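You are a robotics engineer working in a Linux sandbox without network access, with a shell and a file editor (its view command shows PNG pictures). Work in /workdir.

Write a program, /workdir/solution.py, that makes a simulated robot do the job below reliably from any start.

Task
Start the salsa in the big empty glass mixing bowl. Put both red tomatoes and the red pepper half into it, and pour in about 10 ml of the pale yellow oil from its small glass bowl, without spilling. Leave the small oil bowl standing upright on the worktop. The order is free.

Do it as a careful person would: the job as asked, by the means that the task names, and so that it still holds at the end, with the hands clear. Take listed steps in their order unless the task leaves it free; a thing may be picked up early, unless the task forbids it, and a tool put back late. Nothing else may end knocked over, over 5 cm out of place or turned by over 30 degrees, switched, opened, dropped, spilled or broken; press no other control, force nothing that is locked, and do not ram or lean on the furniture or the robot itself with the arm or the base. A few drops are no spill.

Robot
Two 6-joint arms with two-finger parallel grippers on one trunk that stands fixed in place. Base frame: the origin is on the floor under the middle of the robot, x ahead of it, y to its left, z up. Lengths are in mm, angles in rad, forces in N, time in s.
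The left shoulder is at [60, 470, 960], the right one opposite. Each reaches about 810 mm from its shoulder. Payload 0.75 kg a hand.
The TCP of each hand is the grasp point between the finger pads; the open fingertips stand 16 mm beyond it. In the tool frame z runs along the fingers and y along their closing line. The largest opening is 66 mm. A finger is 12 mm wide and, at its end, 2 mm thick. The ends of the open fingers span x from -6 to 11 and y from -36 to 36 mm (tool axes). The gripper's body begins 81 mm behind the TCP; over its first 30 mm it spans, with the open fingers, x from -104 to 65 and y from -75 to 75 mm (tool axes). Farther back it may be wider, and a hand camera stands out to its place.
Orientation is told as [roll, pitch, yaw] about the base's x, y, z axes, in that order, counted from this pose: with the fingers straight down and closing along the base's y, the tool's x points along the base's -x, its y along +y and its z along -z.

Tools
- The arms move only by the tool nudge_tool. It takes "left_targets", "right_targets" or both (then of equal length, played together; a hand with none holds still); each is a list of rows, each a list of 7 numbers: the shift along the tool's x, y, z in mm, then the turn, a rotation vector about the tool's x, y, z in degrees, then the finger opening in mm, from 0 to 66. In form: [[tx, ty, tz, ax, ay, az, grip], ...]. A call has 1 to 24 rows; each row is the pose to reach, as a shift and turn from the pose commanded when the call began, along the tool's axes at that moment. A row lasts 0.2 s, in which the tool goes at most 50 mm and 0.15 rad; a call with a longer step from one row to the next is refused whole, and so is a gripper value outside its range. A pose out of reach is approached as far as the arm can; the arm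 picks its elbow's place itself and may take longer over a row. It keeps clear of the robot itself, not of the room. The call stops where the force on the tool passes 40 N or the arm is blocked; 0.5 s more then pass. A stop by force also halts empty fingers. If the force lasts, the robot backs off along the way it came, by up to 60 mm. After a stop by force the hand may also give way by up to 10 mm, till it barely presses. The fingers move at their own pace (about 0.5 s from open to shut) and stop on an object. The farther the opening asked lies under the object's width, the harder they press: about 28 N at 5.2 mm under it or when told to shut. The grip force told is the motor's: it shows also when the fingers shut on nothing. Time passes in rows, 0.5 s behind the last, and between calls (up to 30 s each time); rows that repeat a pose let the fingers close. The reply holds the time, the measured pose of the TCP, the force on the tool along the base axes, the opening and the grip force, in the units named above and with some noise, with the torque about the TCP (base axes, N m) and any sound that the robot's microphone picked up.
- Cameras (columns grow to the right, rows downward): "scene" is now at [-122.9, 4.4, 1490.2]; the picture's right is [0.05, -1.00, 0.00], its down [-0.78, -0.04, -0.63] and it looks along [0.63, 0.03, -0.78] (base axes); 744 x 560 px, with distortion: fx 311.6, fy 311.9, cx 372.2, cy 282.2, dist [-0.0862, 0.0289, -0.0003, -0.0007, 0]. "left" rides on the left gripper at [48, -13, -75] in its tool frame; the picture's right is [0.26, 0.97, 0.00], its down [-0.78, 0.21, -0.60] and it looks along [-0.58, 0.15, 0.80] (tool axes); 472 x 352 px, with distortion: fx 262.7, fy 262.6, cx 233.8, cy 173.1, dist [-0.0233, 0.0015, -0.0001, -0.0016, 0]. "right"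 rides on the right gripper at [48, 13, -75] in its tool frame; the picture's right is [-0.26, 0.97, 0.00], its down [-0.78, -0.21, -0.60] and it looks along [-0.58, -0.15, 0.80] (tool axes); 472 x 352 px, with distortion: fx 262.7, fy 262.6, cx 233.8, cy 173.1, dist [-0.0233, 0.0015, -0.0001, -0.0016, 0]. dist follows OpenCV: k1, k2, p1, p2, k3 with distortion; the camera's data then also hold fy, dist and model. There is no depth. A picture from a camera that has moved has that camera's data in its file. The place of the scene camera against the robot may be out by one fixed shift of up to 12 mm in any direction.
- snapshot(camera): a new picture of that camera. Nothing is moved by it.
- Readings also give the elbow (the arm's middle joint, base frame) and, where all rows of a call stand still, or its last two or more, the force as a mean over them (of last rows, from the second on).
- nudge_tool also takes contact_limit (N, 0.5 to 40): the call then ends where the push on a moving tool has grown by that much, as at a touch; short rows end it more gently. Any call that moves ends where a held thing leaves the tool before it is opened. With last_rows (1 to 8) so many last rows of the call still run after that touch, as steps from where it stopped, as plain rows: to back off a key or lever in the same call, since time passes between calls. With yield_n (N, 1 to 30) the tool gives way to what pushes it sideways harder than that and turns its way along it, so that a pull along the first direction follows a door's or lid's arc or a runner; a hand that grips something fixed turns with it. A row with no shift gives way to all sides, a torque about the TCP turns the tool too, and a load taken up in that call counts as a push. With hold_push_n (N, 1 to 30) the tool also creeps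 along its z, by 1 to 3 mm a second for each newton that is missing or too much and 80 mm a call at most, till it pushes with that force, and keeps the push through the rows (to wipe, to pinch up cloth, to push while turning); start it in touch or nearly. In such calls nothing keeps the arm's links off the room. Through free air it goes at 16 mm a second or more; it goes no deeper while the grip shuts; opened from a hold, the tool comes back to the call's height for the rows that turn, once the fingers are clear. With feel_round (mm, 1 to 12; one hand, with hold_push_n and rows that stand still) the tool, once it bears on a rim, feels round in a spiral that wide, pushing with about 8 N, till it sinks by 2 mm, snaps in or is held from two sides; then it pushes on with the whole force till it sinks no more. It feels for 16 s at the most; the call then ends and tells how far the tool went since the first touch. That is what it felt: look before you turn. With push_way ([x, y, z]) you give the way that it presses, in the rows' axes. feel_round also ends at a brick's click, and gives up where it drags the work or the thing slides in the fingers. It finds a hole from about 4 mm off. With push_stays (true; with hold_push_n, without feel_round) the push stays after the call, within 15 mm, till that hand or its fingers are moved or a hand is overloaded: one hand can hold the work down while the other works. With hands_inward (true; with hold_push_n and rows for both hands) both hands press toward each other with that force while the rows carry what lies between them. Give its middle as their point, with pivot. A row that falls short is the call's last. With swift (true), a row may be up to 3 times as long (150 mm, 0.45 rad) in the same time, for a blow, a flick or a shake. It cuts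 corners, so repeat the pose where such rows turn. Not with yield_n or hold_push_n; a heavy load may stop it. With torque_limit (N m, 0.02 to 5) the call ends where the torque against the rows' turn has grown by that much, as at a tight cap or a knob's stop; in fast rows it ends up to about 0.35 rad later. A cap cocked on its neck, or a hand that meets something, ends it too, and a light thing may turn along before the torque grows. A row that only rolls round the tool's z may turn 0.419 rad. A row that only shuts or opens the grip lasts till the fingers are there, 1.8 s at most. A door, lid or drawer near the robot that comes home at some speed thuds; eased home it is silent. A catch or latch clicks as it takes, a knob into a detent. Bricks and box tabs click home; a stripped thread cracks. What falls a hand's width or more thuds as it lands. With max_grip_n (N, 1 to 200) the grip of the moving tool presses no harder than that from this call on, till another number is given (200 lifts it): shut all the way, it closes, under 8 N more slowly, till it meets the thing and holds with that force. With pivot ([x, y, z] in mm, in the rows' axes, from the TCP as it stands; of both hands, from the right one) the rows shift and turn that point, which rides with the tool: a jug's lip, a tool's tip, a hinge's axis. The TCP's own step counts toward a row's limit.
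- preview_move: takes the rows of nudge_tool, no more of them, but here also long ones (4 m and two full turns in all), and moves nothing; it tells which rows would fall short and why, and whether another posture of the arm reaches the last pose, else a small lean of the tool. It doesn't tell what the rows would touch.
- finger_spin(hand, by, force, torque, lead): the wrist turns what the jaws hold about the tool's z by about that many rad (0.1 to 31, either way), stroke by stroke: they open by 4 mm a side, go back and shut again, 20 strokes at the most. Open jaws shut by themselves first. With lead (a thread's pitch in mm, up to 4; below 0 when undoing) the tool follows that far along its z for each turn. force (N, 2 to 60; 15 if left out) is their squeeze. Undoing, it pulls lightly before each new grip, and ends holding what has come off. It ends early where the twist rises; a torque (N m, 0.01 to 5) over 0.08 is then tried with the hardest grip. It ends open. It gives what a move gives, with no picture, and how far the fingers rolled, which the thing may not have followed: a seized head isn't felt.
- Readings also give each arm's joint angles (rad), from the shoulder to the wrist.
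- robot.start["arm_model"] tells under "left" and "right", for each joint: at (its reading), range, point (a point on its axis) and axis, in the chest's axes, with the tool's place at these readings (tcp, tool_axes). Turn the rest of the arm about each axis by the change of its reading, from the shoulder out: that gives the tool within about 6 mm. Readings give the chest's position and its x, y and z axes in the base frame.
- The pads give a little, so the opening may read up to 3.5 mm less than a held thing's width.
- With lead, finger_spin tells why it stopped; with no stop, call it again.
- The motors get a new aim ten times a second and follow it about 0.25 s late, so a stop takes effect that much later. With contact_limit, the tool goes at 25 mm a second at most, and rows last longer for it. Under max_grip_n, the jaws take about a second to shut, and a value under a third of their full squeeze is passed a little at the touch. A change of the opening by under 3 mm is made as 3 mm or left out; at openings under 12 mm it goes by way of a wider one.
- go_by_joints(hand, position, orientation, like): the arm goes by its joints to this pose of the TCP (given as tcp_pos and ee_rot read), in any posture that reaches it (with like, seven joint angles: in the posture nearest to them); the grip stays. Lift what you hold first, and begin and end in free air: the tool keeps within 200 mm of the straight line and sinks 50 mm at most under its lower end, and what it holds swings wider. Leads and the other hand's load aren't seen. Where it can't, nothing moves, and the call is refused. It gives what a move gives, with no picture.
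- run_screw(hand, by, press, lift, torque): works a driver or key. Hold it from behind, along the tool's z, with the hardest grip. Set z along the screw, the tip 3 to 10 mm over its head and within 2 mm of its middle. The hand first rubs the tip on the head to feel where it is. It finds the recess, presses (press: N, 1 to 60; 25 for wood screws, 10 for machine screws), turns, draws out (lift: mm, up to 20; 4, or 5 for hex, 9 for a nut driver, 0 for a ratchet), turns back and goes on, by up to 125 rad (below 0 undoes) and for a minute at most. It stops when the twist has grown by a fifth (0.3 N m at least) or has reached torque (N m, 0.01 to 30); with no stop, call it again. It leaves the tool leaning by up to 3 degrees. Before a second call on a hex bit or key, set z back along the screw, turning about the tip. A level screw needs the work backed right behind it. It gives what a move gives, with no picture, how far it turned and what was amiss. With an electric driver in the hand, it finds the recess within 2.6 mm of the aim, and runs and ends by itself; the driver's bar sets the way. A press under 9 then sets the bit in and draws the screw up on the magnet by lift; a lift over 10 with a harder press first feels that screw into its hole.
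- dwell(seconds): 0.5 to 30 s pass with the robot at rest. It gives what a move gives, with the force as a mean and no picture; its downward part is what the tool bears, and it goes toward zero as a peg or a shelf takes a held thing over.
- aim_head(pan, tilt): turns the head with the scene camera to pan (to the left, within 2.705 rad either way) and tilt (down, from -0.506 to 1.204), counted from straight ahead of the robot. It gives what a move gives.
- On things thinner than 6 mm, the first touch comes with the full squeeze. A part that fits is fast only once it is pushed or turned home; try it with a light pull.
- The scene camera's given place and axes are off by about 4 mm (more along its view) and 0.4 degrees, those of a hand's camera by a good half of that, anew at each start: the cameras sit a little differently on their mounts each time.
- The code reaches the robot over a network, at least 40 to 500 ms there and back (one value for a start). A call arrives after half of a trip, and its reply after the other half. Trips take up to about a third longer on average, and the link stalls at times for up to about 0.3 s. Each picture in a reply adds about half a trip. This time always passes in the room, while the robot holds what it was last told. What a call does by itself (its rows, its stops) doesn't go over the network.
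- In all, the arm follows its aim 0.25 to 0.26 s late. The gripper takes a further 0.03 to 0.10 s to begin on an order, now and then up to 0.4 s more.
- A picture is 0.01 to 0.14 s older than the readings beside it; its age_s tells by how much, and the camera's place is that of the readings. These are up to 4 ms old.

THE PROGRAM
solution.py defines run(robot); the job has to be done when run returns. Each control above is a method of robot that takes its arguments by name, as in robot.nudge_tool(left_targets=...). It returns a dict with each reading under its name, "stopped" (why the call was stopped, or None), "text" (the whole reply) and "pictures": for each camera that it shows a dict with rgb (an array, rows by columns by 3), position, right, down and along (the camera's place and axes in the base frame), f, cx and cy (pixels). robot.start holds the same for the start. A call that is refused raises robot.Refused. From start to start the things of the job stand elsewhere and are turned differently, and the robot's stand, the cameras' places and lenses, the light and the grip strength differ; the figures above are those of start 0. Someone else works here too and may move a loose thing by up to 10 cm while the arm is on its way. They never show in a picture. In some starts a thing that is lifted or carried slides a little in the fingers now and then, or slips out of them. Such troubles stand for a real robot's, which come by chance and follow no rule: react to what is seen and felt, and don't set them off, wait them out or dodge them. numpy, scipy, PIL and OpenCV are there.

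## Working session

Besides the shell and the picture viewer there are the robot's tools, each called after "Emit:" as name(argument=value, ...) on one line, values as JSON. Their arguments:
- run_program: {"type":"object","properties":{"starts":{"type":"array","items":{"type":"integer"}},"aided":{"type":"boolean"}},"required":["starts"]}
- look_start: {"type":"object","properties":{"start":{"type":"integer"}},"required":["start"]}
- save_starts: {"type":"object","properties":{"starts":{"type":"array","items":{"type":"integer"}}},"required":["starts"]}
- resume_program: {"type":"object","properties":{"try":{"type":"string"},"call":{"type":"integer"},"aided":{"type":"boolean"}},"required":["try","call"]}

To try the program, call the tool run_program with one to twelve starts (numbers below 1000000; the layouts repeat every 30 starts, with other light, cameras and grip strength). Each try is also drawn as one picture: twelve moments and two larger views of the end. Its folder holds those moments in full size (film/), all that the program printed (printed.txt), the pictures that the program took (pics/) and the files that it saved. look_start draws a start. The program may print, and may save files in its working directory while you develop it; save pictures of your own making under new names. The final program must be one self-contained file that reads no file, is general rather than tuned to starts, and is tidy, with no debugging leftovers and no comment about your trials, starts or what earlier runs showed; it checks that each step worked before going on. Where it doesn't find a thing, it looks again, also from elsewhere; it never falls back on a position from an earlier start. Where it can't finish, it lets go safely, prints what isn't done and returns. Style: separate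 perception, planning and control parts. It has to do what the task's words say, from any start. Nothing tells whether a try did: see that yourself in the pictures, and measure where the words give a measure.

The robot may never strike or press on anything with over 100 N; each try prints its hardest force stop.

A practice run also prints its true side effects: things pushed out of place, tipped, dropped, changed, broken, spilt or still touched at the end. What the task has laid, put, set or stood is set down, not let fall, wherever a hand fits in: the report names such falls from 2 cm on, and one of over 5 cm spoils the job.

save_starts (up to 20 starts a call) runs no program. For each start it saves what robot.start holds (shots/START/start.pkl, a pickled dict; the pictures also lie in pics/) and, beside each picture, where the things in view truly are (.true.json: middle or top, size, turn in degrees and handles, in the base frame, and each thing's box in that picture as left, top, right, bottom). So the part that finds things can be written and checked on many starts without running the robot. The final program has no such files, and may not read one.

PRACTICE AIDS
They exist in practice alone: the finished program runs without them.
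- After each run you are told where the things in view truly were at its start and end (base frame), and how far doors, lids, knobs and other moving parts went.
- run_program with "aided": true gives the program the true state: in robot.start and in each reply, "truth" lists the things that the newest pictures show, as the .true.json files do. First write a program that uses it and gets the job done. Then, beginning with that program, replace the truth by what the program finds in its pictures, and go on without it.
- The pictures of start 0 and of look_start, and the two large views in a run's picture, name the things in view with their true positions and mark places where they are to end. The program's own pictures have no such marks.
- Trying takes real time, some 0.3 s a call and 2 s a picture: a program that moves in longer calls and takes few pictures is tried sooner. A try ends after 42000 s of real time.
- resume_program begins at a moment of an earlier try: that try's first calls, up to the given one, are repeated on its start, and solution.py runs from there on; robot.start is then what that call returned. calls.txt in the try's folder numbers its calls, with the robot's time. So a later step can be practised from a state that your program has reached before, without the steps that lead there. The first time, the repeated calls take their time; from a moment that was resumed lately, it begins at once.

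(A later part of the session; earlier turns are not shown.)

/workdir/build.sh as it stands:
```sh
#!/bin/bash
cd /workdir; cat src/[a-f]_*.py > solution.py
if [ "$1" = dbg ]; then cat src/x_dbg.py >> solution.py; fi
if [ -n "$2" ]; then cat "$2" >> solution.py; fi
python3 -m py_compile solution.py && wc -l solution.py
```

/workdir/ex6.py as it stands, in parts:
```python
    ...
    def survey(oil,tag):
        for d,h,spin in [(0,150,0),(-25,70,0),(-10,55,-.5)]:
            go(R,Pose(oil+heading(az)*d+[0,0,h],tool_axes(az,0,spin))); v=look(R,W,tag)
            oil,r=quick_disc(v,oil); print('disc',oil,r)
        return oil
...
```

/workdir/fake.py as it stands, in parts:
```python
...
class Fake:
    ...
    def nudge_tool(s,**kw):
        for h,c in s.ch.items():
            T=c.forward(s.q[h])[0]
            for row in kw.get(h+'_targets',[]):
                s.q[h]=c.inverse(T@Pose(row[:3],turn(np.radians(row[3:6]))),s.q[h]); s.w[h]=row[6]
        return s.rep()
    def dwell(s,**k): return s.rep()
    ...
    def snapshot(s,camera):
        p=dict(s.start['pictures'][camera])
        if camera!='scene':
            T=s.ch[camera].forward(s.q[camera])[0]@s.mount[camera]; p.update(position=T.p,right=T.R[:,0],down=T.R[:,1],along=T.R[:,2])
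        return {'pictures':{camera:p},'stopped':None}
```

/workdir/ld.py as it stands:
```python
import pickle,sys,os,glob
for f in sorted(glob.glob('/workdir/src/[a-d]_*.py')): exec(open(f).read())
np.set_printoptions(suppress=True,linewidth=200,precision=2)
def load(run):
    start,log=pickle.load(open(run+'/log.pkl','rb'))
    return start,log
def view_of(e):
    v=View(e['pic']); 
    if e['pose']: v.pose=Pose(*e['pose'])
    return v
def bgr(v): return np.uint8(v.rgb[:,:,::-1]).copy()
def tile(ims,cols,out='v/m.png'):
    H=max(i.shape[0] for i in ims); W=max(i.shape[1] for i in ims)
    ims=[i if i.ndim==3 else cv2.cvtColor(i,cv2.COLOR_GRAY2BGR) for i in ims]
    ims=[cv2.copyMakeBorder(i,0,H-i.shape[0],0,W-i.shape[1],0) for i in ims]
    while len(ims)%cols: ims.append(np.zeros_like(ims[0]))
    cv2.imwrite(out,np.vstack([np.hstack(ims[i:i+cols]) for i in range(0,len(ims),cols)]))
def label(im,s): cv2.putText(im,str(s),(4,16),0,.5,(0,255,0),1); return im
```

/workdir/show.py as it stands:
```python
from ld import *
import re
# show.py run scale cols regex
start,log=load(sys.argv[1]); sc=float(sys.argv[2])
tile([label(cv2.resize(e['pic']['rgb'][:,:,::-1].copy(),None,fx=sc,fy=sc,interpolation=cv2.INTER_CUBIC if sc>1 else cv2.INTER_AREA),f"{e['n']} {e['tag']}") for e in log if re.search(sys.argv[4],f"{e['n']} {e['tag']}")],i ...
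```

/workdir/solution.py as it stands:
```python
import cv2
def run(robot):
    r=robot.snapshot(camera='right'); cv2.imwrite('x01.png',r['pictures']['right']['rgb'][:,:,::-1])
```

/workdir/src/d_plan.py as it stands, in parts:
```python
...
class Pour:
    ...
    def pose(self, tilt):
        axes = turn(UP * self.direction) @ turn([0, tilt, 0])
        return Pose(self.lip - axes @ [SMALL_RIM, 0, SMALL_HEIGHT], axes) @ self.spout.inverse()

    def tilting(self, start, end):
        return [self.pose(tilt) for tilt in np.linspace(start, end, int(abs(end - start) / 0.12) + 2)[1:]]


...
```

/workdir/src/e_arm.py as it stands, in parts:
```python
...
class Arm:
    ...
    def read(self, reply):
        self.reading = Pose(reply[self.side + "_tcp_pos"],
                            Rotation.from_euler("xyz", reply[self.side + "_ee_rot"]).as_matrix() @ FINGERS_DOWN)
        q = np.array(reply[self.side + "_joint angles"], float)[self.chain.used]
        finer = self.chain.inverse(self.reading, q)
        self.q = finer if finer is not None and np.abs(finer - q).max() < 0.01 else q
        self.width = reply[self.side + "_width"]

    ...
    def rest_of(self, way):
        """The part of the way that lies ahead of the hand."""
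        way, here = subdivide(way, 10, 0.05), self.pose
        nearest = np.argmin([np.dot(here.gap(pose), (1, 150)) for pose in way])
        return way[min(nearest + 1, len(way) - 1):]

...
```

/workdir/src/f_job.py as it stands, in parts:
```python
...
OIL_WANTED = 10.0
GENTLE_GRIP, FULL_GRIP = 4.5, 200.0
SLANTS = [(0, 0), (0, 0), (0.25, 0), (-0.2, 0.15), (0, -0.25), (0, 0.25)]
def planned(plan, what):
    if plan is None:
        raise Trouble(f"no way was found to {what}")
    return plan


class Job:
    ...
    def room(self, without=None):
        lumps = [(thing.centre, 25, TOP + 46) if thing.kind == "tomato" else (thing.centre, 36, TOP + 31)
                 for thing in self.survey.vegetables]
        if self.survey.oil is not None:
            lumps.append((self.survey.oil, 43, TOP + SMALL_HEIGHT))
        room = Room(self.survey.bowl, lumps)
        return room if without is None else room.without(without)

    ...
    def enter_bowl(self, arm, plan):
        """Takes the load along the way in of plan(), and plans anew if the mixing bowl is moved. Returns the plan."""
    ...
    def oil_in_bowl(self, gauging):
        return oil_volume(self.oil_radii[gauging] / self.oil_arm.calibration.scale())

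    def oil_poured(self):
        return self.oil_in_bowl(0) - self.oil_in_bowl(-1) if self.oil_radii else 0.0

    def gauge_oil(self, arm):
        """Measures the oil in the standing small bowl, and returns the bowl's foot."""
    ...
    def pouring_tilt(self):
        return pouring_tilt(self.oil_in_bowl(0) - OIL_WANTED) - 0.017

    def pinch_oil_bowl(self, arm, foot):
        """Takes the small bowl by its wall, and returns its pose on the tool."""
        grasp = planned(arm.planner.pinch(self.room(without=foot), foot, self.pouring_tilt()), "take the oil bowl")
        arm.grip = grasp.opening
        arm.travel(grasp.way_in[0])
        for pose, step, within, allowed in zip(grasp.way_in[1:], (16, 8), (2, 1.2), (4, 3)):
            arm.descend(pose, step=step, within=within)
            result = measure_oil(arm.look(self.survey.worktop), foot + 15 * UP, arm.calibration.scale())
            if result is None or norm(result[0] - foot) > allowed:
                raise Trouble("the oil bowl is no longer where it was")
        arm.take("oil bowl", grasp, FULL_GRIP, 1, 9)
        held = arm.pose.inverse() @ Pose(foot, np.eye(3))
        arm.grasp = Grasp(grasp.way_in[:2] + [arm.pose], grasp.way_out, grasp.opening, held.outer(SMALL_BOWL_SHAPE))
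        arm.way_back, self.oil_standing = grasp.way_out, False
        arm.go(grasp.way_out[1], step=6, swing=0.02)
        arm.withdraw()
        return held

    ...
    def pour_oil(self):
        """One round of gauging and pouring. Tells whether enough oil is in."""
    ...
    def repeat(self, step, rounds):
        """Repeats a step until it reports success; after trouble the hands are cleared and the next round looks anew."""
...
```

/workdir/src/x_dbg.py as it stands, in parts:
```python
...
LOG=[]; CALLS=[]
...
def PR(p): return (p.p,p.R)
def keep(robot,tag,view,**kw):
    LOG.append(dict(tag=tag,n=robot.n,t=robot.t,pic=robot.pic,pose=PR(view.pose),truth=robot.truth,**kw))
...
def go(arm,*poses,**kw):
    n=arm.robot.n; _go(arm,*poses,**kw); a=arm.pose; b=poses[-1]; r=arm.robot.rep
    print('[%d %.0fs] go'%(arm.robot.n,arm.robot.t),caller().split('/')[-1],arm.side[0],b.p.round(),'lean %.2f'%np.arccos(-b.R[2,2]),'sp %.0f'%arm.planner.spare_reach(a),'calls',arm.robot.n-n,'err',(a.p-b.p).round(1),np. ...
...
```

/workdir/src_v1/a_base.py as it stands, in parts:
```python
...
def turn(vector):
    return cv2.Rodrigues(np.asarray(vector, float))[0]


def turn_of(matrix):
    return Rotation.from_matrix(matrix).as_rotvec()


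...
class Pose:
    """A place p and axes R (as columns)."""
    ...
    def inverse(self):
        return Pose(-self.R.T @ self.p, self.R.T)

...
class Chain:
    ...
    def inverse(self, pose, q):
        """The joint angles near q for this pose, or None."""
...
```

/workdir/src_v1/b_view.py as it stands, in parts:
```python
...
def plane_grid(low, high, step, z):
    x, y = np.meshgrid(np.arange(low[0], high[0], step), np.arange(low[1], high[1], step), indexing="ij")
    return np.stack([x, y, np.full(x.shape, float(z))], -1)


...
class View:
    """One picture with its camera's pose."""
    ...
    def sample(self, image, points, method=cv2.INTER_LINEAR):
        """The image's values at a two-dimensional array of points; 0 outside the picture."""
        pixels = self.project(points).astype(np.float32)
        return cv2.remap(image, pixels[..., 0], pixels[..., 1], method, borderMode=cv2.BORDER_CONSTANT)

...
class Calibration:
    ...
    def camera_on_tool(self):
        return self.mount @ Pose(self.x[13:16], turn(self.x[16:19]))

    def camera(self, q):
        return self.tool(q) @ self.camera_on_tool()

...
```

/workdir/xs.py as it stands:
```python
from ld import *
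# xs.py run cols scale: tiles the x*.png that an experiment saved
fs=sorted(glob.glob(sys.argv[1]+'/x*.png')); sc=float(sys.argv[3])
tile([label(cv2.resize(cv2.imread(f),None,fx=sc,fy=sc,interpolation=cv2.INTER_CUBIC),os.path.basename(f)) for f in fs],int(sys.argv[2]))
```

```bash
cd /workdir; cat > t34.py <<'E'
from ld import *
import json
start,log=load('runs/026_start22')
e=[e for e in log if e['n']==39][0]
r=View(e['pic']).pose; t=Pose(*e['pose'])
ims=[]
for f in ['runs/027_start22/pics/'+x for x in sorted(os.listdir('runs/027_start22/pics')) if x.endswith('json')][-1:]+['runs/030_start22/pics/048_right.json','runs/031_start22/pics/052_right.json']:
    p=json.load(open(f)); p['rgb']=cv2.imread(f[:-4]+'png')[:,:,::-1]; v=View(p)
    v.pose=v.pose@(r.inverse()@t)
    P=plane_grid((360,-230),(560,-30),0.4,908)
    im=np.uint8(v.sample(v.rgb,P)[::-1,::-1,::-1]).copy()
    for k in range(0,500,50): cv2.line(im,(k,0),(k,8),(0,255,0)); cv2.line(im,(0,k),(8,k),(0,255,0))
    ims.append(label(im,f[5:8]))
tile(ims,3)
E
python3 t34.py
```

```text
(no output)
```

View /workdir/v/m.png

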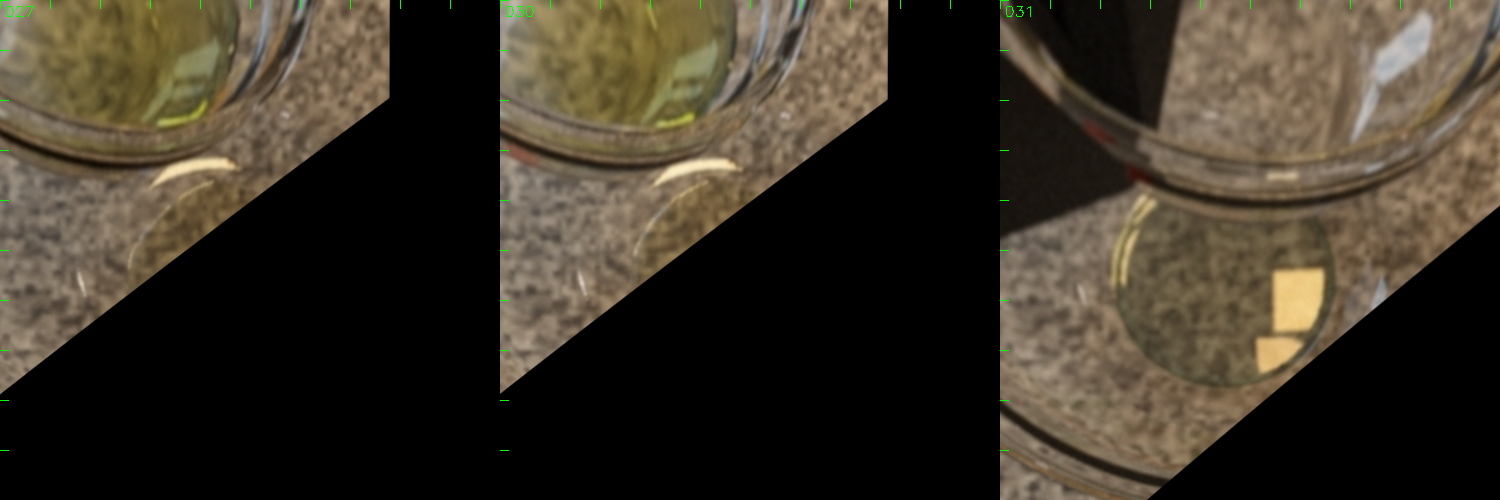

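```bash
cd /workdir; cat > mkstep.py <<'E'
import pickle,sys
C={n:kw for n,name,kw,rep in pickle.load(open('runs/026_start22/calls.pkl','rb'))}
open('solution.py','w').write(open('src/a_base.py').read()+'''
ROWS=%r
def run(robot):
    k=[0]
    def snap(tag):
        r=robot.snapshot(camera='right'); k[0]+=1
        cv2.imwrite('x%%02d_%%s.png'%%(k[0],tag),r['pictures']['right']['rgb'][:,:,::-1])
        print(tag,r.get('right_width'))
    robot.dwell(seconds=2); snap('dwell')
    last=Pose(np.zeros(3),np.eye(3))
    for i,row in enumerate(ROWS[:-1]):
        p=Pose(row[:3],turn(np.radians(row[3:6]))); d=last.inverse()@p; last=p
        r=robot.nudge_tool(right_targets=[[*map(float,d.p),*map(float,np.degrees(turn_of(d.R))),0.]])
        print(i,r['right_tcp_pos'],r['right_width'],r['right_finger_force']); snap('row%%d'%%i)
'''%C[37]['right_targets'])
E
python3 mkstep.py
```

```text
(no output)
```

Emit:
resume_program(try="026_start22", call=35)

```text
start 22: the program ran to its end; ended at 83 s after 22 calls; force stops 0; side effects: oil bowl is still touched; picture: runs/033_start22/film.png
truly, at the start (base frame, mm): tomato middle [407.0, 131.0, 923.0]; glass mixing bowl middle [470.0, -126.0, 949.0], turned 168.0 degrees; tomato middle [527.0, 128.0, 921.0]; red pepper half middle [382.0, -322.0, 916.0], turned -29.0 degrees; oil bowl middle [559.0, -322.0, 919.0], turned 122.0 degrees; speckled worktop top [790.0, -150.0, 900.0], turned -90.0 degrees; teaspoon middle [510.0, 550.0, 907.0], turned -82.0 degrees; pastry brush middle [590.0, 570.0, 906.0], turned -75.0 degrees
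truly, at the end (base frame, mm): tomato middle [407.0, 131.0, 923.0]; glass mixing bowl middle [470.0, -126.0, 949.0], turned 168.0 degrees; tomato middle [527.0, 128.0, 921.0]; red pepper half middle [382.0, -322.0, 916.0], turned -29.0 degrees; oil bowl middle [450.0, -126.0, 1042.0], turned 98.0 degrees; teaspoon middle [510.0, 550.0, 907.0], turned -82.0 degrees; stock cube middle [729.0, -245.0, 923.0], turned -90.0 degrees; pastry brush middle [590.0, 570.0, 906.0], turned -75.0 degrees; pepper bowl middle [737.0, -308.0, 937.0], turned -90.0 degrees; yellow pepper half middle [807.0, -151.0, 933.0], turned -162.0 degrees; chopping board middle [798.0, -200.0, 909.0], turned -78.0 degrees; paprika bowl middle [796.0, -243.0, 937.0], turned -90.0 degrees; sea bream middle [812.0, 48.0, 920.0]
dwell None
0 [440.7, -56.4, 1030.1] 3.5 25.2
row0 None
1 [438.7, -57.3, 1032.2] 3.5 24.8
row1 None
2 [438.0, -58.9, 1033.9] 3.5 25.8
row2 None
3 [436.4, -59.5, 1036.4] 3.5 25.4
row3 None
4 [436.1, -61.6, 1039.0] 3.5 24.8
row4 None
5 [430.8, -68.8, 1040.8] 3.5 25.0
row5 None
6 [425.7, -74.9, 1048.8] 3.5 25.5
row6 None
7 [420.9, -82.5, 1054.2] 3.5 25.4
row7 None
8 [416.5, -87.9, 1058.1] 3.5 24.7
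row8 None
9 [414.5, -91.2, 1061.7] 3.5 24.9
row9 None
```

```bash
cd /workdir; cat runs/033_start22/printed.txt; python3 xs.py runs/033_start22 4 0.8
```

```text
dwell None
0 [440.7, -56.4, 1030.1] 3.5 25.2
row0 None
1 [438.7, -57.3, 1032.2] 3.5 24.8
row1 None
2 [438.0, -58.9, 1033.9] 3.5 25.8
row2 None
3 [436.4, -59.5, 1036.4] 3.5 25.4
row3 None
4 [436.1, -61.6, 1039.0] 3.5 24.8
row4 None
5 [430.8, -68.8, 1040.8] 3.5 25.0
row5 None
6 [425.7, -74.9, 1048.8] 3.5 25.5
row6 None
7 [420.9, -82.5, 1054.2] 3.5 25.4
row7 None
8 [416.5, -87.9, 1058.1] 3.5 24.7
row8 None
9 [414.5, -91.2, 1061.7] 3.5 24.9
row9 None
```

View /workdir/v/m.png

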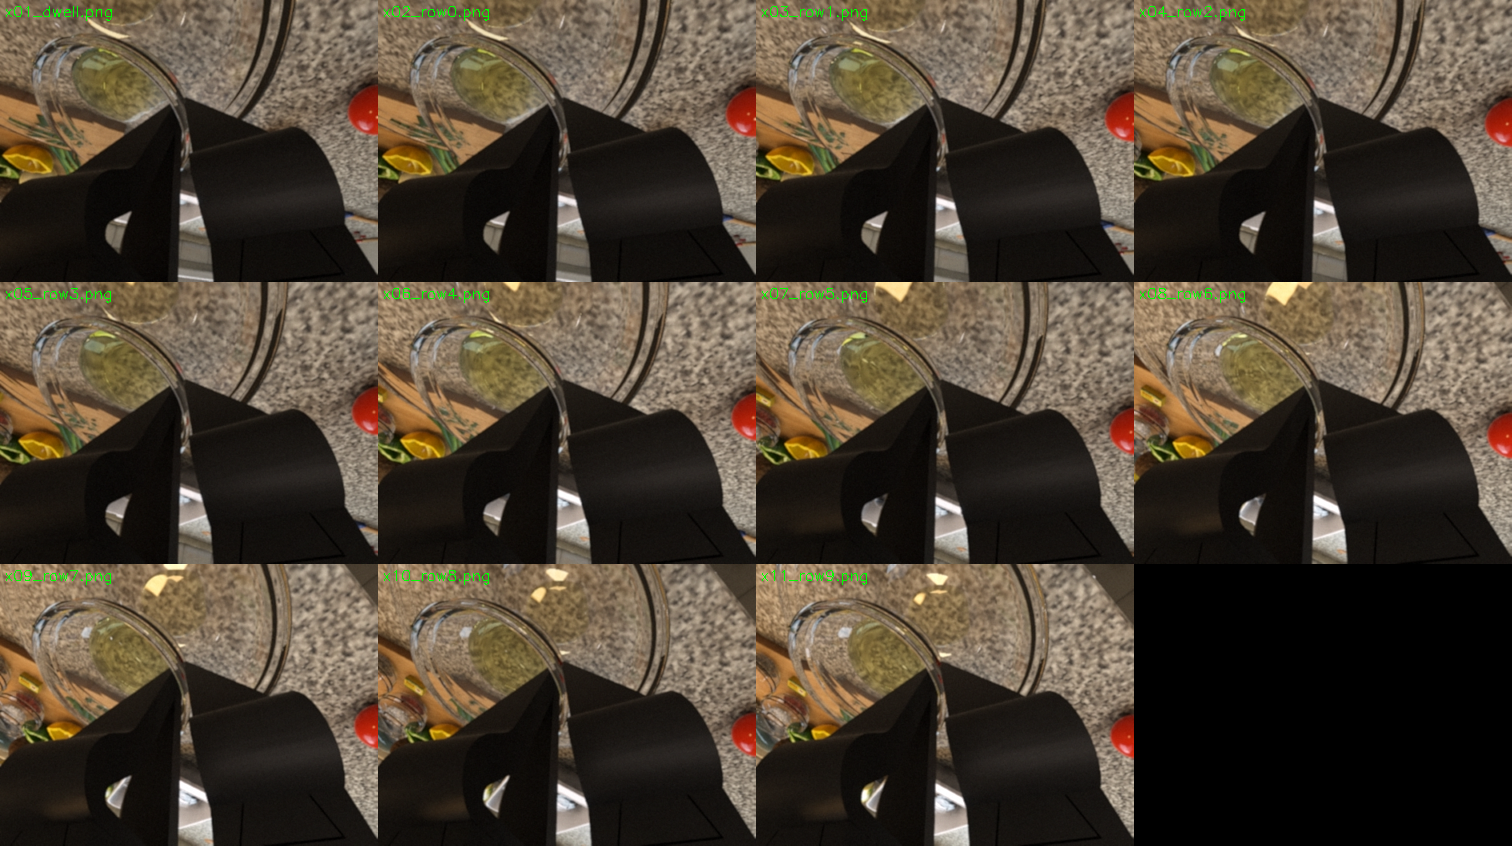

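```bash
cd /workdir; python3 - <<'E'
import pickle
for r in ('026_start0','026_start22'):
    print(r,[(n,rep['right_width'],rep['left_width']) for n,name,kw,rep in pickle.load(open(f'runs/{r}/calls.pkl','rb')) if 18<n<50 and min(rep['right_width'],rep['left_width'])<10])
E
cat > mkcyc.py <<'E'
import pickle,sys
C={n:kw for n,name,kw,rep in pickle.load(open('runs/026_start22/calls.pkl','rb'))}
open('solution.py','w').write(open('src/a_base.py').read()+'''
ROWS=%r
FORCE=%s; N=%s
def run(robot):
    k=[0]
    def snap(tag):
        r=robot.snapshot(camera='right'); k[0]+=1; rgb=r['pictures']['right']['rgb']
        cv2.imwrite('x%%02d_%%s.png'%%(k[0],tag),rgb[:,:,::-1])
        t=np.log(rgb[85:125,125:175].astype(float)+8)@[-.6,1,-.4]; print(tag,'tint %%.3f'%%t.mean()); return t.mean()
    robot.dwell(seconds=2)
    if FORCE: print(robot.nudge_tool(right_targets=[[0,0,0,0,0,0,0]]*4,max_grip_n=FORCE)['right_width'])
    P=[Pose(np.zeros(3),np.eye(3))]+[Pose(row[:3],turn(np.radians(row[3:6]))) for row in ROWS]
    def rows(P): return [[*map(float,d.p),*map(float,np.degrees(turn_of(d.R))),0.] for d in (P[0].inverse()@p for p in P[1:])]
    for i in range(N):
        r=robot.nudge_tool(right_targets=rows(P)); print(i,r['t'],r['stopped'],r['right_tcp_pos'],r['right_width'],r['right_finger_force'])
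        if snap('up%%d'%%i)<0.05 or r['stopped']: break
        r=robot.nudge_tool(right_targets=rows(P[::-1])); print(i,r['t'],r['stopped'],r['right_tcp_pos'],r['right_width'],r['right_finger_force'])
        if r['stopped']: break
'''%(C[37]['right_targets'],sys.argv[1],sys.argv[2]))
E
python3 mkcyc.py 0 12
```

```text
026_start0 [(21, 2.2, 66.0), (22, 2.2, 66.0), (23, 2.2, 66.0), (24, 2.2, 66.0), (25, 2.2, 66.0), (28, 2.2, 66.0), (29, 2.2, 66.0), (31, 2.2, 66.0), (32, 2.2, 66.0), (33, 2.2, 66.0), (34, 2.0, 66.0), (35, 2.0, 66.0), (36, 2.0, 66.0), (37, 2.0, 66.0), (38, 2.0, 66.0), (39, 2.0, 66.0), (41, 2.0, 66.0), (42, 2.0, 66.0), (43, 3.0, 66.0), (44, 3.0, 66.0), (45, 3.2, 66.0)]
026_start22 [(22, 3.5, 65.9), (23, 3.5, 65.9), (24, 3.5, 65.9), (25, 3.5, 65.9), (28, 3.5, 65.9), (29, 3.5, 65.9), (31, 3.5, 65.9), (32, 3.5, 65.9), (33, 3.5, 65.9), (34, 3.5, 65.9), (35, 3.5, 65.9), (36, 3.5, 65.9), (37, 3.2, 65.9), (38, 3.2, 65.9), (40, 3.2, 65.9), (41, 3.2, 65.9), (42, 3.2, 65.9), (43, 3.2, 65.9), (44, 3.2, 65.9)]
```

Emit:
resume_program(try="026_start22", call=35)

```text
start 22: the program ran to its end; ended at 75 s after 3 calls; force stops 0; side effects: oil bowl is still touched; picture: runs/034_start22/film.png
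truly, at the start (base frame, mm): tomato middle [407.0, 131.0, 923.0]; glass mixing bowl middle [470.0, -126.0, 949.0], turned 168.0 degrees; tomato middle [527.0, 128.0, 921.0]; red pepper half middle [382.0, -322.0, 916.0], turned -29.0 degrees; oil bowl middle [559.0, -322.0, 919.0], turned 122.0 degrees; speckled worktop top [790.0, -150.0, 900.0], turned -90.0 degrees; teaspoon middle [510.0, 550.0, 907.0], turned -82.0 degrees; pastry brush middle [590.0, 570.0, 906.0], turned -75.0 degrees
truly, at the end (base frame, mm): tomato middle [407.0, 131.0, 923.0]; glass mixing bowl middle [470.0, -126.0, 949.0], turned 168.0 degrees; tomato middle [527.0, 128.0, 921.0]; red pepper half middle [382.0, -322.0, 916.0], turned -29.0 degrees; oil bowl middle [450.0, -125.0, 1039.0], turned 98.0 degrees; teaspoon middle [510.0, 550.0, 907.0], turned -82.0 degrees; stock cube middle [729.0, -245.0, 923.0], turned -90.0 degrees; pastry brush middle [590.0, 570.0, 906.0], turned -75.0 degrees; pepper bowl middle [737.0, -308.0, 937.0], turned -90.0 degrees; yellow pepper half middle [807.0, -151.0, 933.0], turned -162.0 degrees; chopping board middle [798.0, -200.0, 909.0], turned -78.0 degrees; paprika bowl middle [796.0, -243.0, 937.0], turned -90.0 degrees; sea bream middle [812.0, 48.0, 920.0]
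0 74.5 None [415.6, -90.4, 1058.4] 3.2 25.1
up0 tint -0.008
```

```bash
cd /workdir; cat runs/034_start22/printed.txt
```

```text
0 74.5 None [415.6, -90.4, 1058.4] 3.2 25.1
up0 tint -0.008
```

```bash
cd /workdir; python3 mkcyc.py 0 8; sed -i 's/robot.dwell(seconds=2)/robot.dwell(seconds=9)/' solution.py
```

```text
(no output)
```

Emit:
resume_program(try="026_start22", call=35)

```text
start 22: the program ran to its end; ended at 82 s after 3 calls; force stops 0; side effects: oil bowl is still touched; picture: runs/035_start22/film.png
truly, at the start (base frame, mm): tomato middle [407.0, 131.0, 923.0]; glass mixing bowl middle [470.0, -126.0, 949.0], turned 168.0 degrees; tomato middle [527.0, 128.0, 921.0]; red pepper half middle [382.0, -322.0, 916.0], turned -29.0 degrees; oil bowl middle [559.0, -322.0, 919.0], turned 122.0 degrees; speckled worktop top [790.0, -150.0, 900.0], turned -90.0 degrees; teaspoon middle [510.0, 550.0, 907.0], turned -82.0 degrees; pastry brush middle [590.0, 570.0, 906.0], turned -75.0 degrees
truly, at the end (base frame, mm): tomato middle [407.0, 131.0, 923.0]; glass mixing bowl middle [470.0, -126.0, 949.0], turned 168.0 degrees; tomato middle [527.0, 128.0, 921.0]; red pepper half middle [382.0, -322.0, 916.0], turned -29.0 degrees; oil bowl middle [452.0, -124.0, 1041.0], turned 98.0 degrees; teaspoon middle [510.0, 550.0, 907.0], turned -82.0 degrees; stock cube middle [729.0, -245.0, 923.0], turned -90.0 degrees; pastry brush middle [590.0, 570.0, 906.0], turned -75.0 degrees; pepper bowl middle [737.0, -308.0, 937.0], turned -90.0 degrees; yellow pepper half middle [807.0, -151.0, 933.0], turned -162.0 degrees; chopping board middle [798.0, -200.0, 909.0], turned -78.0 degrees; paprika bowl middle [796.0, -243.0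, 937.0], turned -90.0 degrees; sea bream middle [812.0, 48.0, 920.0]
0 81.5 None [416.4, -89.5, 1060.7] 3.2 24.7
up0 tint -0.008
```

```bash
cd /workdir; python3 mkcyc.py 9 8
```

```text
(no output)
```

Emit:
resume_program(try="026_start22", call=35)

```text
start 22: the program ran to its end; ended at 121 s after 26 calls; force stops 0; side effects: oil bowl is still touched; picture: runs/036_start22/film.png
truly, at the start (base frame, mm): tomato middle [407.0, 131.0, 923.0]; glass mixing bowl middle [470.0, -126.0, 949.0], turned 168.0 degrees; tomato middle [527.0, 128.0, 921.0]; red pepper half middle [382.0, -322.0, 916.0], turned -29.0 degrees; oil bowl middle [559.0, -322.0, 919.0], turned 122.0 degrees; speckled worktop top [790.0, -150.0, 900.0], turned -90.0 degrees; teaspoon middle [510.0, 550.0, 907.0], turned -82.0 degrees; pastry brush middle [590.0, 570.0, 906.0], turned -75.0 degrees
truly, at the end (base frame, mm): tomato middle [407.0, 131.0, 923.0]; glass mixing bowl middle [470.0, -126.0, 949.0], turned 168.0 degrees; tomato middle [527.0, 128.0, 921.0]; red pepper half middle [382.0, -322.0, 916.0], turned -29.0 degrees; oil bowl middle [479.0, -80.0, 982.0], turned 100.0 degrees; teaspoon middle [510.0, 550.0, 907.0], turned -82.0 degrees; spring onion middle [781.0, -83.0, 923.0], turned -162.0 degrees; spring onion middle [785.0, -106.0, 922.0], turned -159.0 degrees; spring onion middle [797.0, -120.0, 922.0], turned -152.0 degrees; yellow pepper half middle [807.0, -151.0, 933.0], turned -162.0 degrees; sea bream middle [812.0, 48.0, 920.0]; pepper bowl middle [737.0, -308.0, 937.0], turned -90.0 degrees; chopping board middle [798.0, -200.0, 909.0], turned -78.0 degrees; pastry brush middle [590.0, 570.0, 906.0], turned -75.0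 degrees; paprika bowl middle [796.0, -243.0, 937.0], turned -90.0 degrees; sea bream middle [825.0, 140.0, 919.0]
3.8
0 76.0 None [416.1, -88.7, 1059.8] 3.8 11.1
up0 tint 0.122
0 79.0 None [441.7, -52.3, 1007.3] 3.8 10.9
1 81.9 None [413.6, -90.6, 1059.8] 3.8 10.8
up1 tint 0.122
1 84.9 None [442.6, -52.6, 1007.9] 3.8 10.7
2 87.8 None [415.0, -90.4, 1061.0] 3.8 11.1
up2 tint 0.121
2 90.8 None [442.0, -52.5, 1006.9] 3.8 11.1
3 93.7 None [414.5, -90.0, 1057.7] 3.8 11.1
up3 tint 0.120
3 96.7 None [441.5, -53.5, 1007.6] 3.8 11.2
4 99.5 None [414.8, -90.5, 1060.9] 3.8 11.3
up4 tint 0.121
4 102.6 None [442.3, -52.4, 1008.3] 3.8 10.7
5 105.4 None [414.1, -89.7, 1061.4] 3.8 11.0
up5 tint 0.121
5 108.5 None [441.6, -52.8, 1008.0] 3.8 10.7
6 111.4 None [413.7, -90.5, 1061.5] 3.8 11.0
up6 tint 0.122
6 114.6 None [442.3, -52.6, 1007.6] 3.8 10.2
7 117.5 None [414.7, -89.3, 1059.9] 3.8 11.0
up7 tint 0.121
7 120.5 None [441.0, -52.7, 1008.7] 3.8 10.9
```

```bash
cd /workdir; sed -n 1,45p runs/026_start0/printed.txt | grep -v survey | cut -c1-200; python3 show.py runs/026_start0 1.5 3 '^(1[0-9]|2[0-9]|3[0-9]|4[0-9]) pour'
```

```text
[1 4s] go park r [ 300. -470. 1160.] lean 0.00 sp 139 calls 1 err [ 0.3 -1.3  1.6] [ 0.9 -0.5 -0.1] w 66.0 F 14
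[4] look r True upd [-0.6  2.4 -6. ] [ 2.1 -0.7  0.5] scale 1.0009+-0.0116
[5] look l True upd [10.1  6.1 -2.9] [-1.  -0.7 -2.1] scale 1.0045+-0.0116
[7 10s] go look_at r [ 488. -305. 1039.] lean 0.15 sp 52 calls 1 err [-0.9  4.2  0.8] [0.5 0.1 0.2] w 66.0 F 22
[8] look r True upd [ 1.  -2.3  0.3] [ 0.2 -0.1 -0.1] scale 0.9979+-0.0044
   measure_oil [ 489.16 -298.52] 28.43 ml share 0.82
[10 13s] go look_at r [ 487. -306. 1039.] lean 0.15 sp 53 calls 1 err [-0.   2.1 -1.9] [0.3 0.3 0.3] w 66.0 F 21
[11] look r True upd [ 0.6 -0.  -0.4] [ 0.   0.1 -0. ] scale 0.9982+-0.0043
   measure_oil [ 489.04 -298.58] 28.13 ml share 0.92
   pouring_tilt 41.946822516579076
[13 17s] go pinch_oil_bowl r [ 461. -255. 1037.] lean 0.30 sp 79 calls 1 err [-0.3  0.2 -3.1] [-0.2  0.2 -0.1] w 21.8 F 24
[16 21s] go pinch_oil_bowl r [ 461. -255.  976.] lean 0.30 sp 107 calls 3 err [ 1.1  0.1 -1.6] [-0.1  0.   0.2] w 21.8 F 17
[17] look r True upd [ 0.1  0.3 -0.2] [-0.1  0.1  0.1] scale 0.9981+-0.0040
   measure_oil [ 488.77 -298.15] 28.29 ml share 0.62
[19 25s] go pinch_oil_bowl r [ 468. -264.  938.] lean 0.30 sp 121 calls 2 err [ 0.4 -0.2 -0.9] [-0.2  0.2  0.1] w 21.8 F 4
[20] look r True upd [-0.5 -0.6 -0.3] [-0.   0.1  0. ] scale 0.9980+-0.0039
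   measure_oil [ 489.24 -298.4 ] 28.43 ml share 0.47
[21] TAKE oil bowl 2.2 27.8
[22 28s] go pinch_oil_bowl r [ 468. -264.  950.] lean 0.30 sp 117 calls 1 err [-0.5  0.  -2.8] [-0.2  0.4 -0.2] w 2.2 F 10
[23 31s] go pinch_oil_bowl r [ 468. -264. 1056.] lean 0.30 sp 69 calls 1 err [-0.5  0.   1. ] [ 0.3  0.  -0.1] w 2.2 F 22
   pouring_tilt 41.92082522431705
[25 38s] go enter_bowl r [ 331.   -9. 1055.] lean 0.30 sp 25 calls 2 err [-0.1 -0.9  1.6] [-0.3 -0.5 -0.1] w 2.2 F 31
[26] look r True upd [ 2.1 -3.   1.4] [ 0.2  0.4 -0.3] scale 0.9961+-0.0035
[29 44s] go enter_bowl r [ 348.   22. 1023.] lean 0.34 sp 41 calls 2 err [0.3 0.6 1.4] [-0.  -0.1 -0. ] w 2.2 F 7
   pouring_tilt 41.669771396262405
[32 51s] go tip_oil_bowl r [ 351.   13. 1041.] lean 0.62 sp 81 calls 2 err [-0.  -0.6  2.6] [ 0.  0. -0.] w 2.2 F 25
[33 54s] go tip_oil_bowl r [ 352.   12. 1043.] lean 0.66 sp 87 calls 1 err [-0.5 -1.  -0. ] [-0.2 -0.3 -0. ] w 2.2 F 9
[35 66s] go tip_oil_bowl r [ 348.   22. 1023.] lean 0.34 sp 43 calls 1 err [ 1.1 -1.7 -4.2] [-0.7  0.  -0.3] w 2.0 F 28
[37 72s] go put_down r [ 333.  -13. 1057.] lean 0.31 sp 25 calls 1 err [0.1 2.3 0.6] [ 0.3 -0.2  0.5] w 2.0 F 11
[39 79s] go put_down r [ 468. -265. 1055.] lean 0.30 sp 69 calls 2 err [-1.2 -0.4 -1.4] [ 0.2  0.4 -0.2] w 2.0 F 21
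[40] look r True upd [ 0.5 -0.2 -0.5] [0.  0.  0.2] scale 0.9955+-0.0034
[42 83s] go put_down r [ 468. -265.  949.] lean 0.30 sp 118 calls 2 err [0.4 0.1 0.6] [-0.1 -0.3  0.1] w 2.0 F 12
[45 88s] go put_down r [ 468. -265.  937.] lean 0.30 sp 122 calls 3 err [-0.2 -0.1  0. ] [-0.   0.2  0.3] w 3.2 F 15
[46] LETGO 3.2 -> 22.2
[47 94s] go put_down r [ 460. -254. 1037.] lean 0.30 sp 80 calls 1 err [-2.8 -2.5 -0.1] [ 0.1  0.4 -0.5] w 22.2 F 11
[48 96s] go look_at r [ 486. -306. 1039.] lean 0.15 sp 54 calls 1 err [ 3.1 -2.9 -7.1] [-0.3  0.7 -0.5] w 66.0 F 23
[49] look r True upd [-0.4 -0.6 -0.1] [0.2 0.1 0.1] scale 0.9949+-0.0033
   measure_oil None
[51 99s] go look_at r [ 487. -306. 1039.] lean 0.15 sp 52 calls 1 err [ 1.4 -2.4 -1.3] [-0.1  0.5 -0.1] w 66.0 F 10
```

View /workdir/v/m.png

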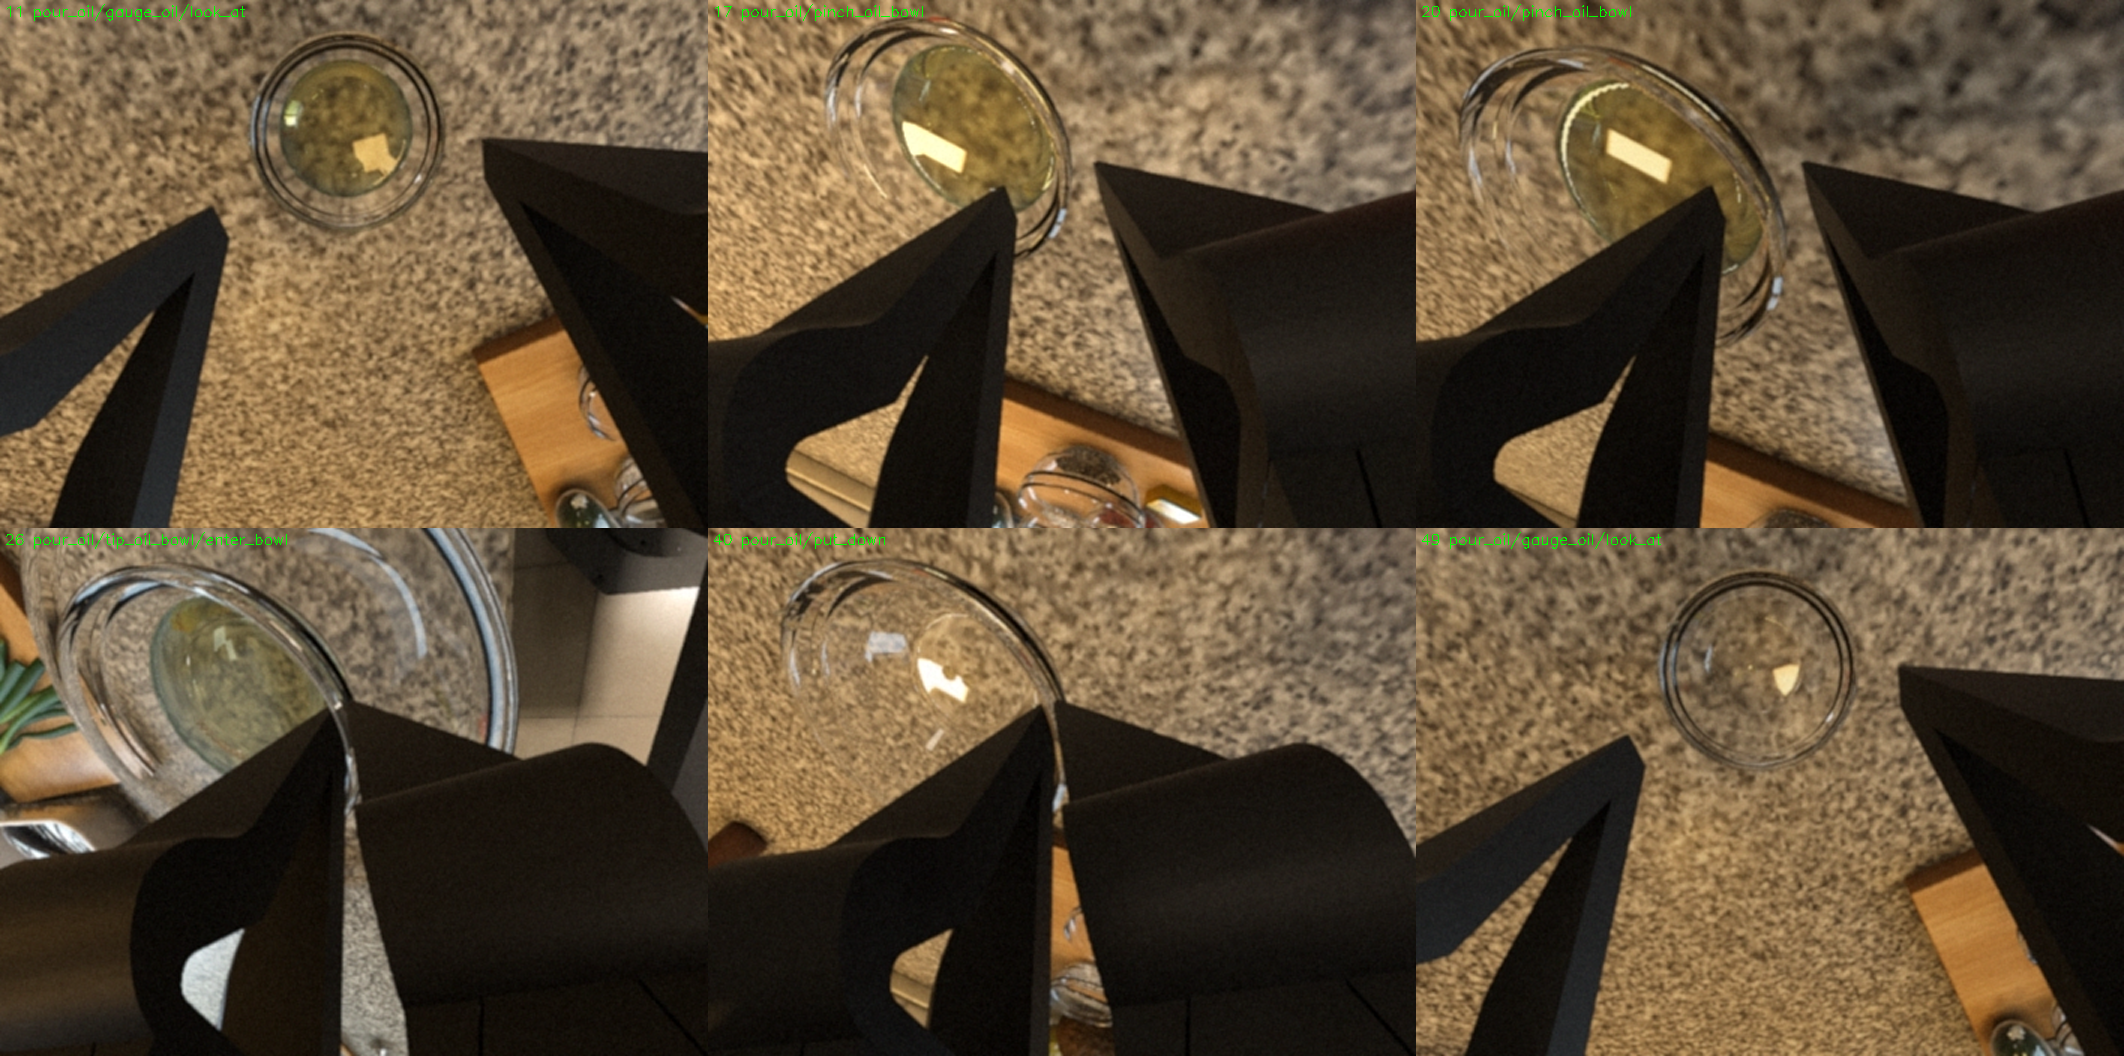

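```bash
cd /workdir; python3 - <<'E'
import re
p='src/f_job.py'; s=open(p).read()
s=s.replace("GENTLE_GRIP, FULL_GRIP = 4.5, 200.0","GENTLE_GRIP, PINCH_GRIP = 4.5, 9.0").replace("grasp, FULL_GRIP, 1, 9","grasp, PINCH_GRIP, 1, 9")
open(p,'w').write(s)
E
cat > ex9.py <<'E'

LIMIT=90
def peek(arm,tag):
    v=View(arm.robot.snapshot(camera=arm.side)['pictures'][arm.side]); v.pose=arm.calibration.camera(arm.q)
    keep(arm.robot,'peek '+tag,v,side=arm.side,tool=PR(arm.pose),q=arm.q,width=arm.width,x=arm.calibration.x.copy(),cam=PR(arm.calibration.camera_on_tool()))
    t=[t for t in (arm.robot.truth or []) if 'oil' in str(t.get('name',t))]
    print('PEEK',tag,arm.width,t)
_take2=Arm.take
def take2(arm,*a):
    peek(arm,'open'); _take2(arm,*a); peek(arm,'taken')
Arm.take=take2
def tip_oil_bowl(self, arm, held):
    LOG.append(dict(tag='held',n=0,held=PR(held))); peek(arm,'lifted')
    pour = self.enter_bowl(arm, lambda: planned(
        arm.planner.pour(self.room(without=self.survey.oil), arm.pose, held, self.pouring_tilt()), "pour"))
    tilt = self.pouring_tilt(); LOG.append(dict(tag='pour',n=0,tilt=tilt,spout=PR(pour.spout),direction=pour.direction,lip=pour.lip)); peek(arm,'17')
    arm.go(*pour.tilting(0.3, tilt - 0.04), step=5, swing=0.015); peek(arm,'near')
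    arm.go(pour.pose(tilt), step=2, swing=0.006)
    self.robot.dwell(seconds=8); peek(arm,'full')
    arm.go(*arm.rest_of(pour.tilting(tilt, 0.3)), step=5, swing=0.03); peek(arm,'back')
    self.robot.dwell(seconds=2)
Job.tip_oil_bowl=tip_oil_bowl
def _run(robot):
    job=Job(robot); job.repeat(job.get_bearings,2)
    global SLANTS
    SLANTS=SLANTS[:3]
    try:
        job.pour_oil(); job.gauge_oil(job.oil_arm); print('POURED',job.oil_poured(),job.oil_in_bowl(0),job.oil_in_bowl(-1))
    except Trouble as e: print('TROUBLE',e)
E
./build.sh dbg ex9.py; python3 -c "
import json;print(json.load(open('shots/0/pics/000_scene.true.json')))" | head -c 1200
```

```text
1622 solution.py
{'time_s': 0.0, 'things': [{'name': 'tomato', 'centre': [459.0, 216.0, 923.0], 'corners': [[481.0, 203.0, 923.0], [473.0, 236.0, 925.0], [441.0, 233.0, 923.0], [442.0, 197.0, 921.0]], 'top_z': 944.0, 'box': [293, 232, 313, 250]}, {'name': 'glass mixing bowl', 'centre': [402.0, 9.0, 949.0], 'size': [210.0, 210.0, 99.0], 'yaw': -164.0, 'tilt': 0, 'foot_top_z': [900.0, 999.0], 'box': [336, 209, 428, 285]}, {'name': 'tomato', 'centre': [545.0, 285.0, 921.0], 'corners': [[567.0, 273.0, 920.0], [557.0, 306.0, 922.0], [523.0, 297.0, 920.0], [534.0, 262.0, 921.0]], 'top_z': 944.0, 'box': [277, 210, 295, 228]}, {'name': 'red pepper half', 'centre': [361.0, -213.0, 916.0], 'size': [66.0, 63.0, 31.0], 'yaw': -127.0, 'tilt': 0, 'foot_top_z': [900.0, 931.0], 'box': [461, 265, 490, 289]}, {'name': 'oil bowl', 'centre': [492.0, -301.0, 919.0], 'size': [87.0, 87.0, 38.0], 'yaw': -16.0, 'tilt': 0, 'foot_top_z': [900.0, 938.0], 'box': [483, 227, 517, 254]}, {'name': 'speckled worktop', 'top': [740.0, 0.0, 900.0], 'size': [2120.0, 840.0], 'yaw': -90.0, 'box': [-5, 126, 747, 326]}, {'name': 'teaspoon', 'centre': [460.0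, 700.0, 907.0], 'size': [140.0, 29.0, 14.0], 'yaw': -82.0, 'tilt': 0, 'foot_top_z':
```

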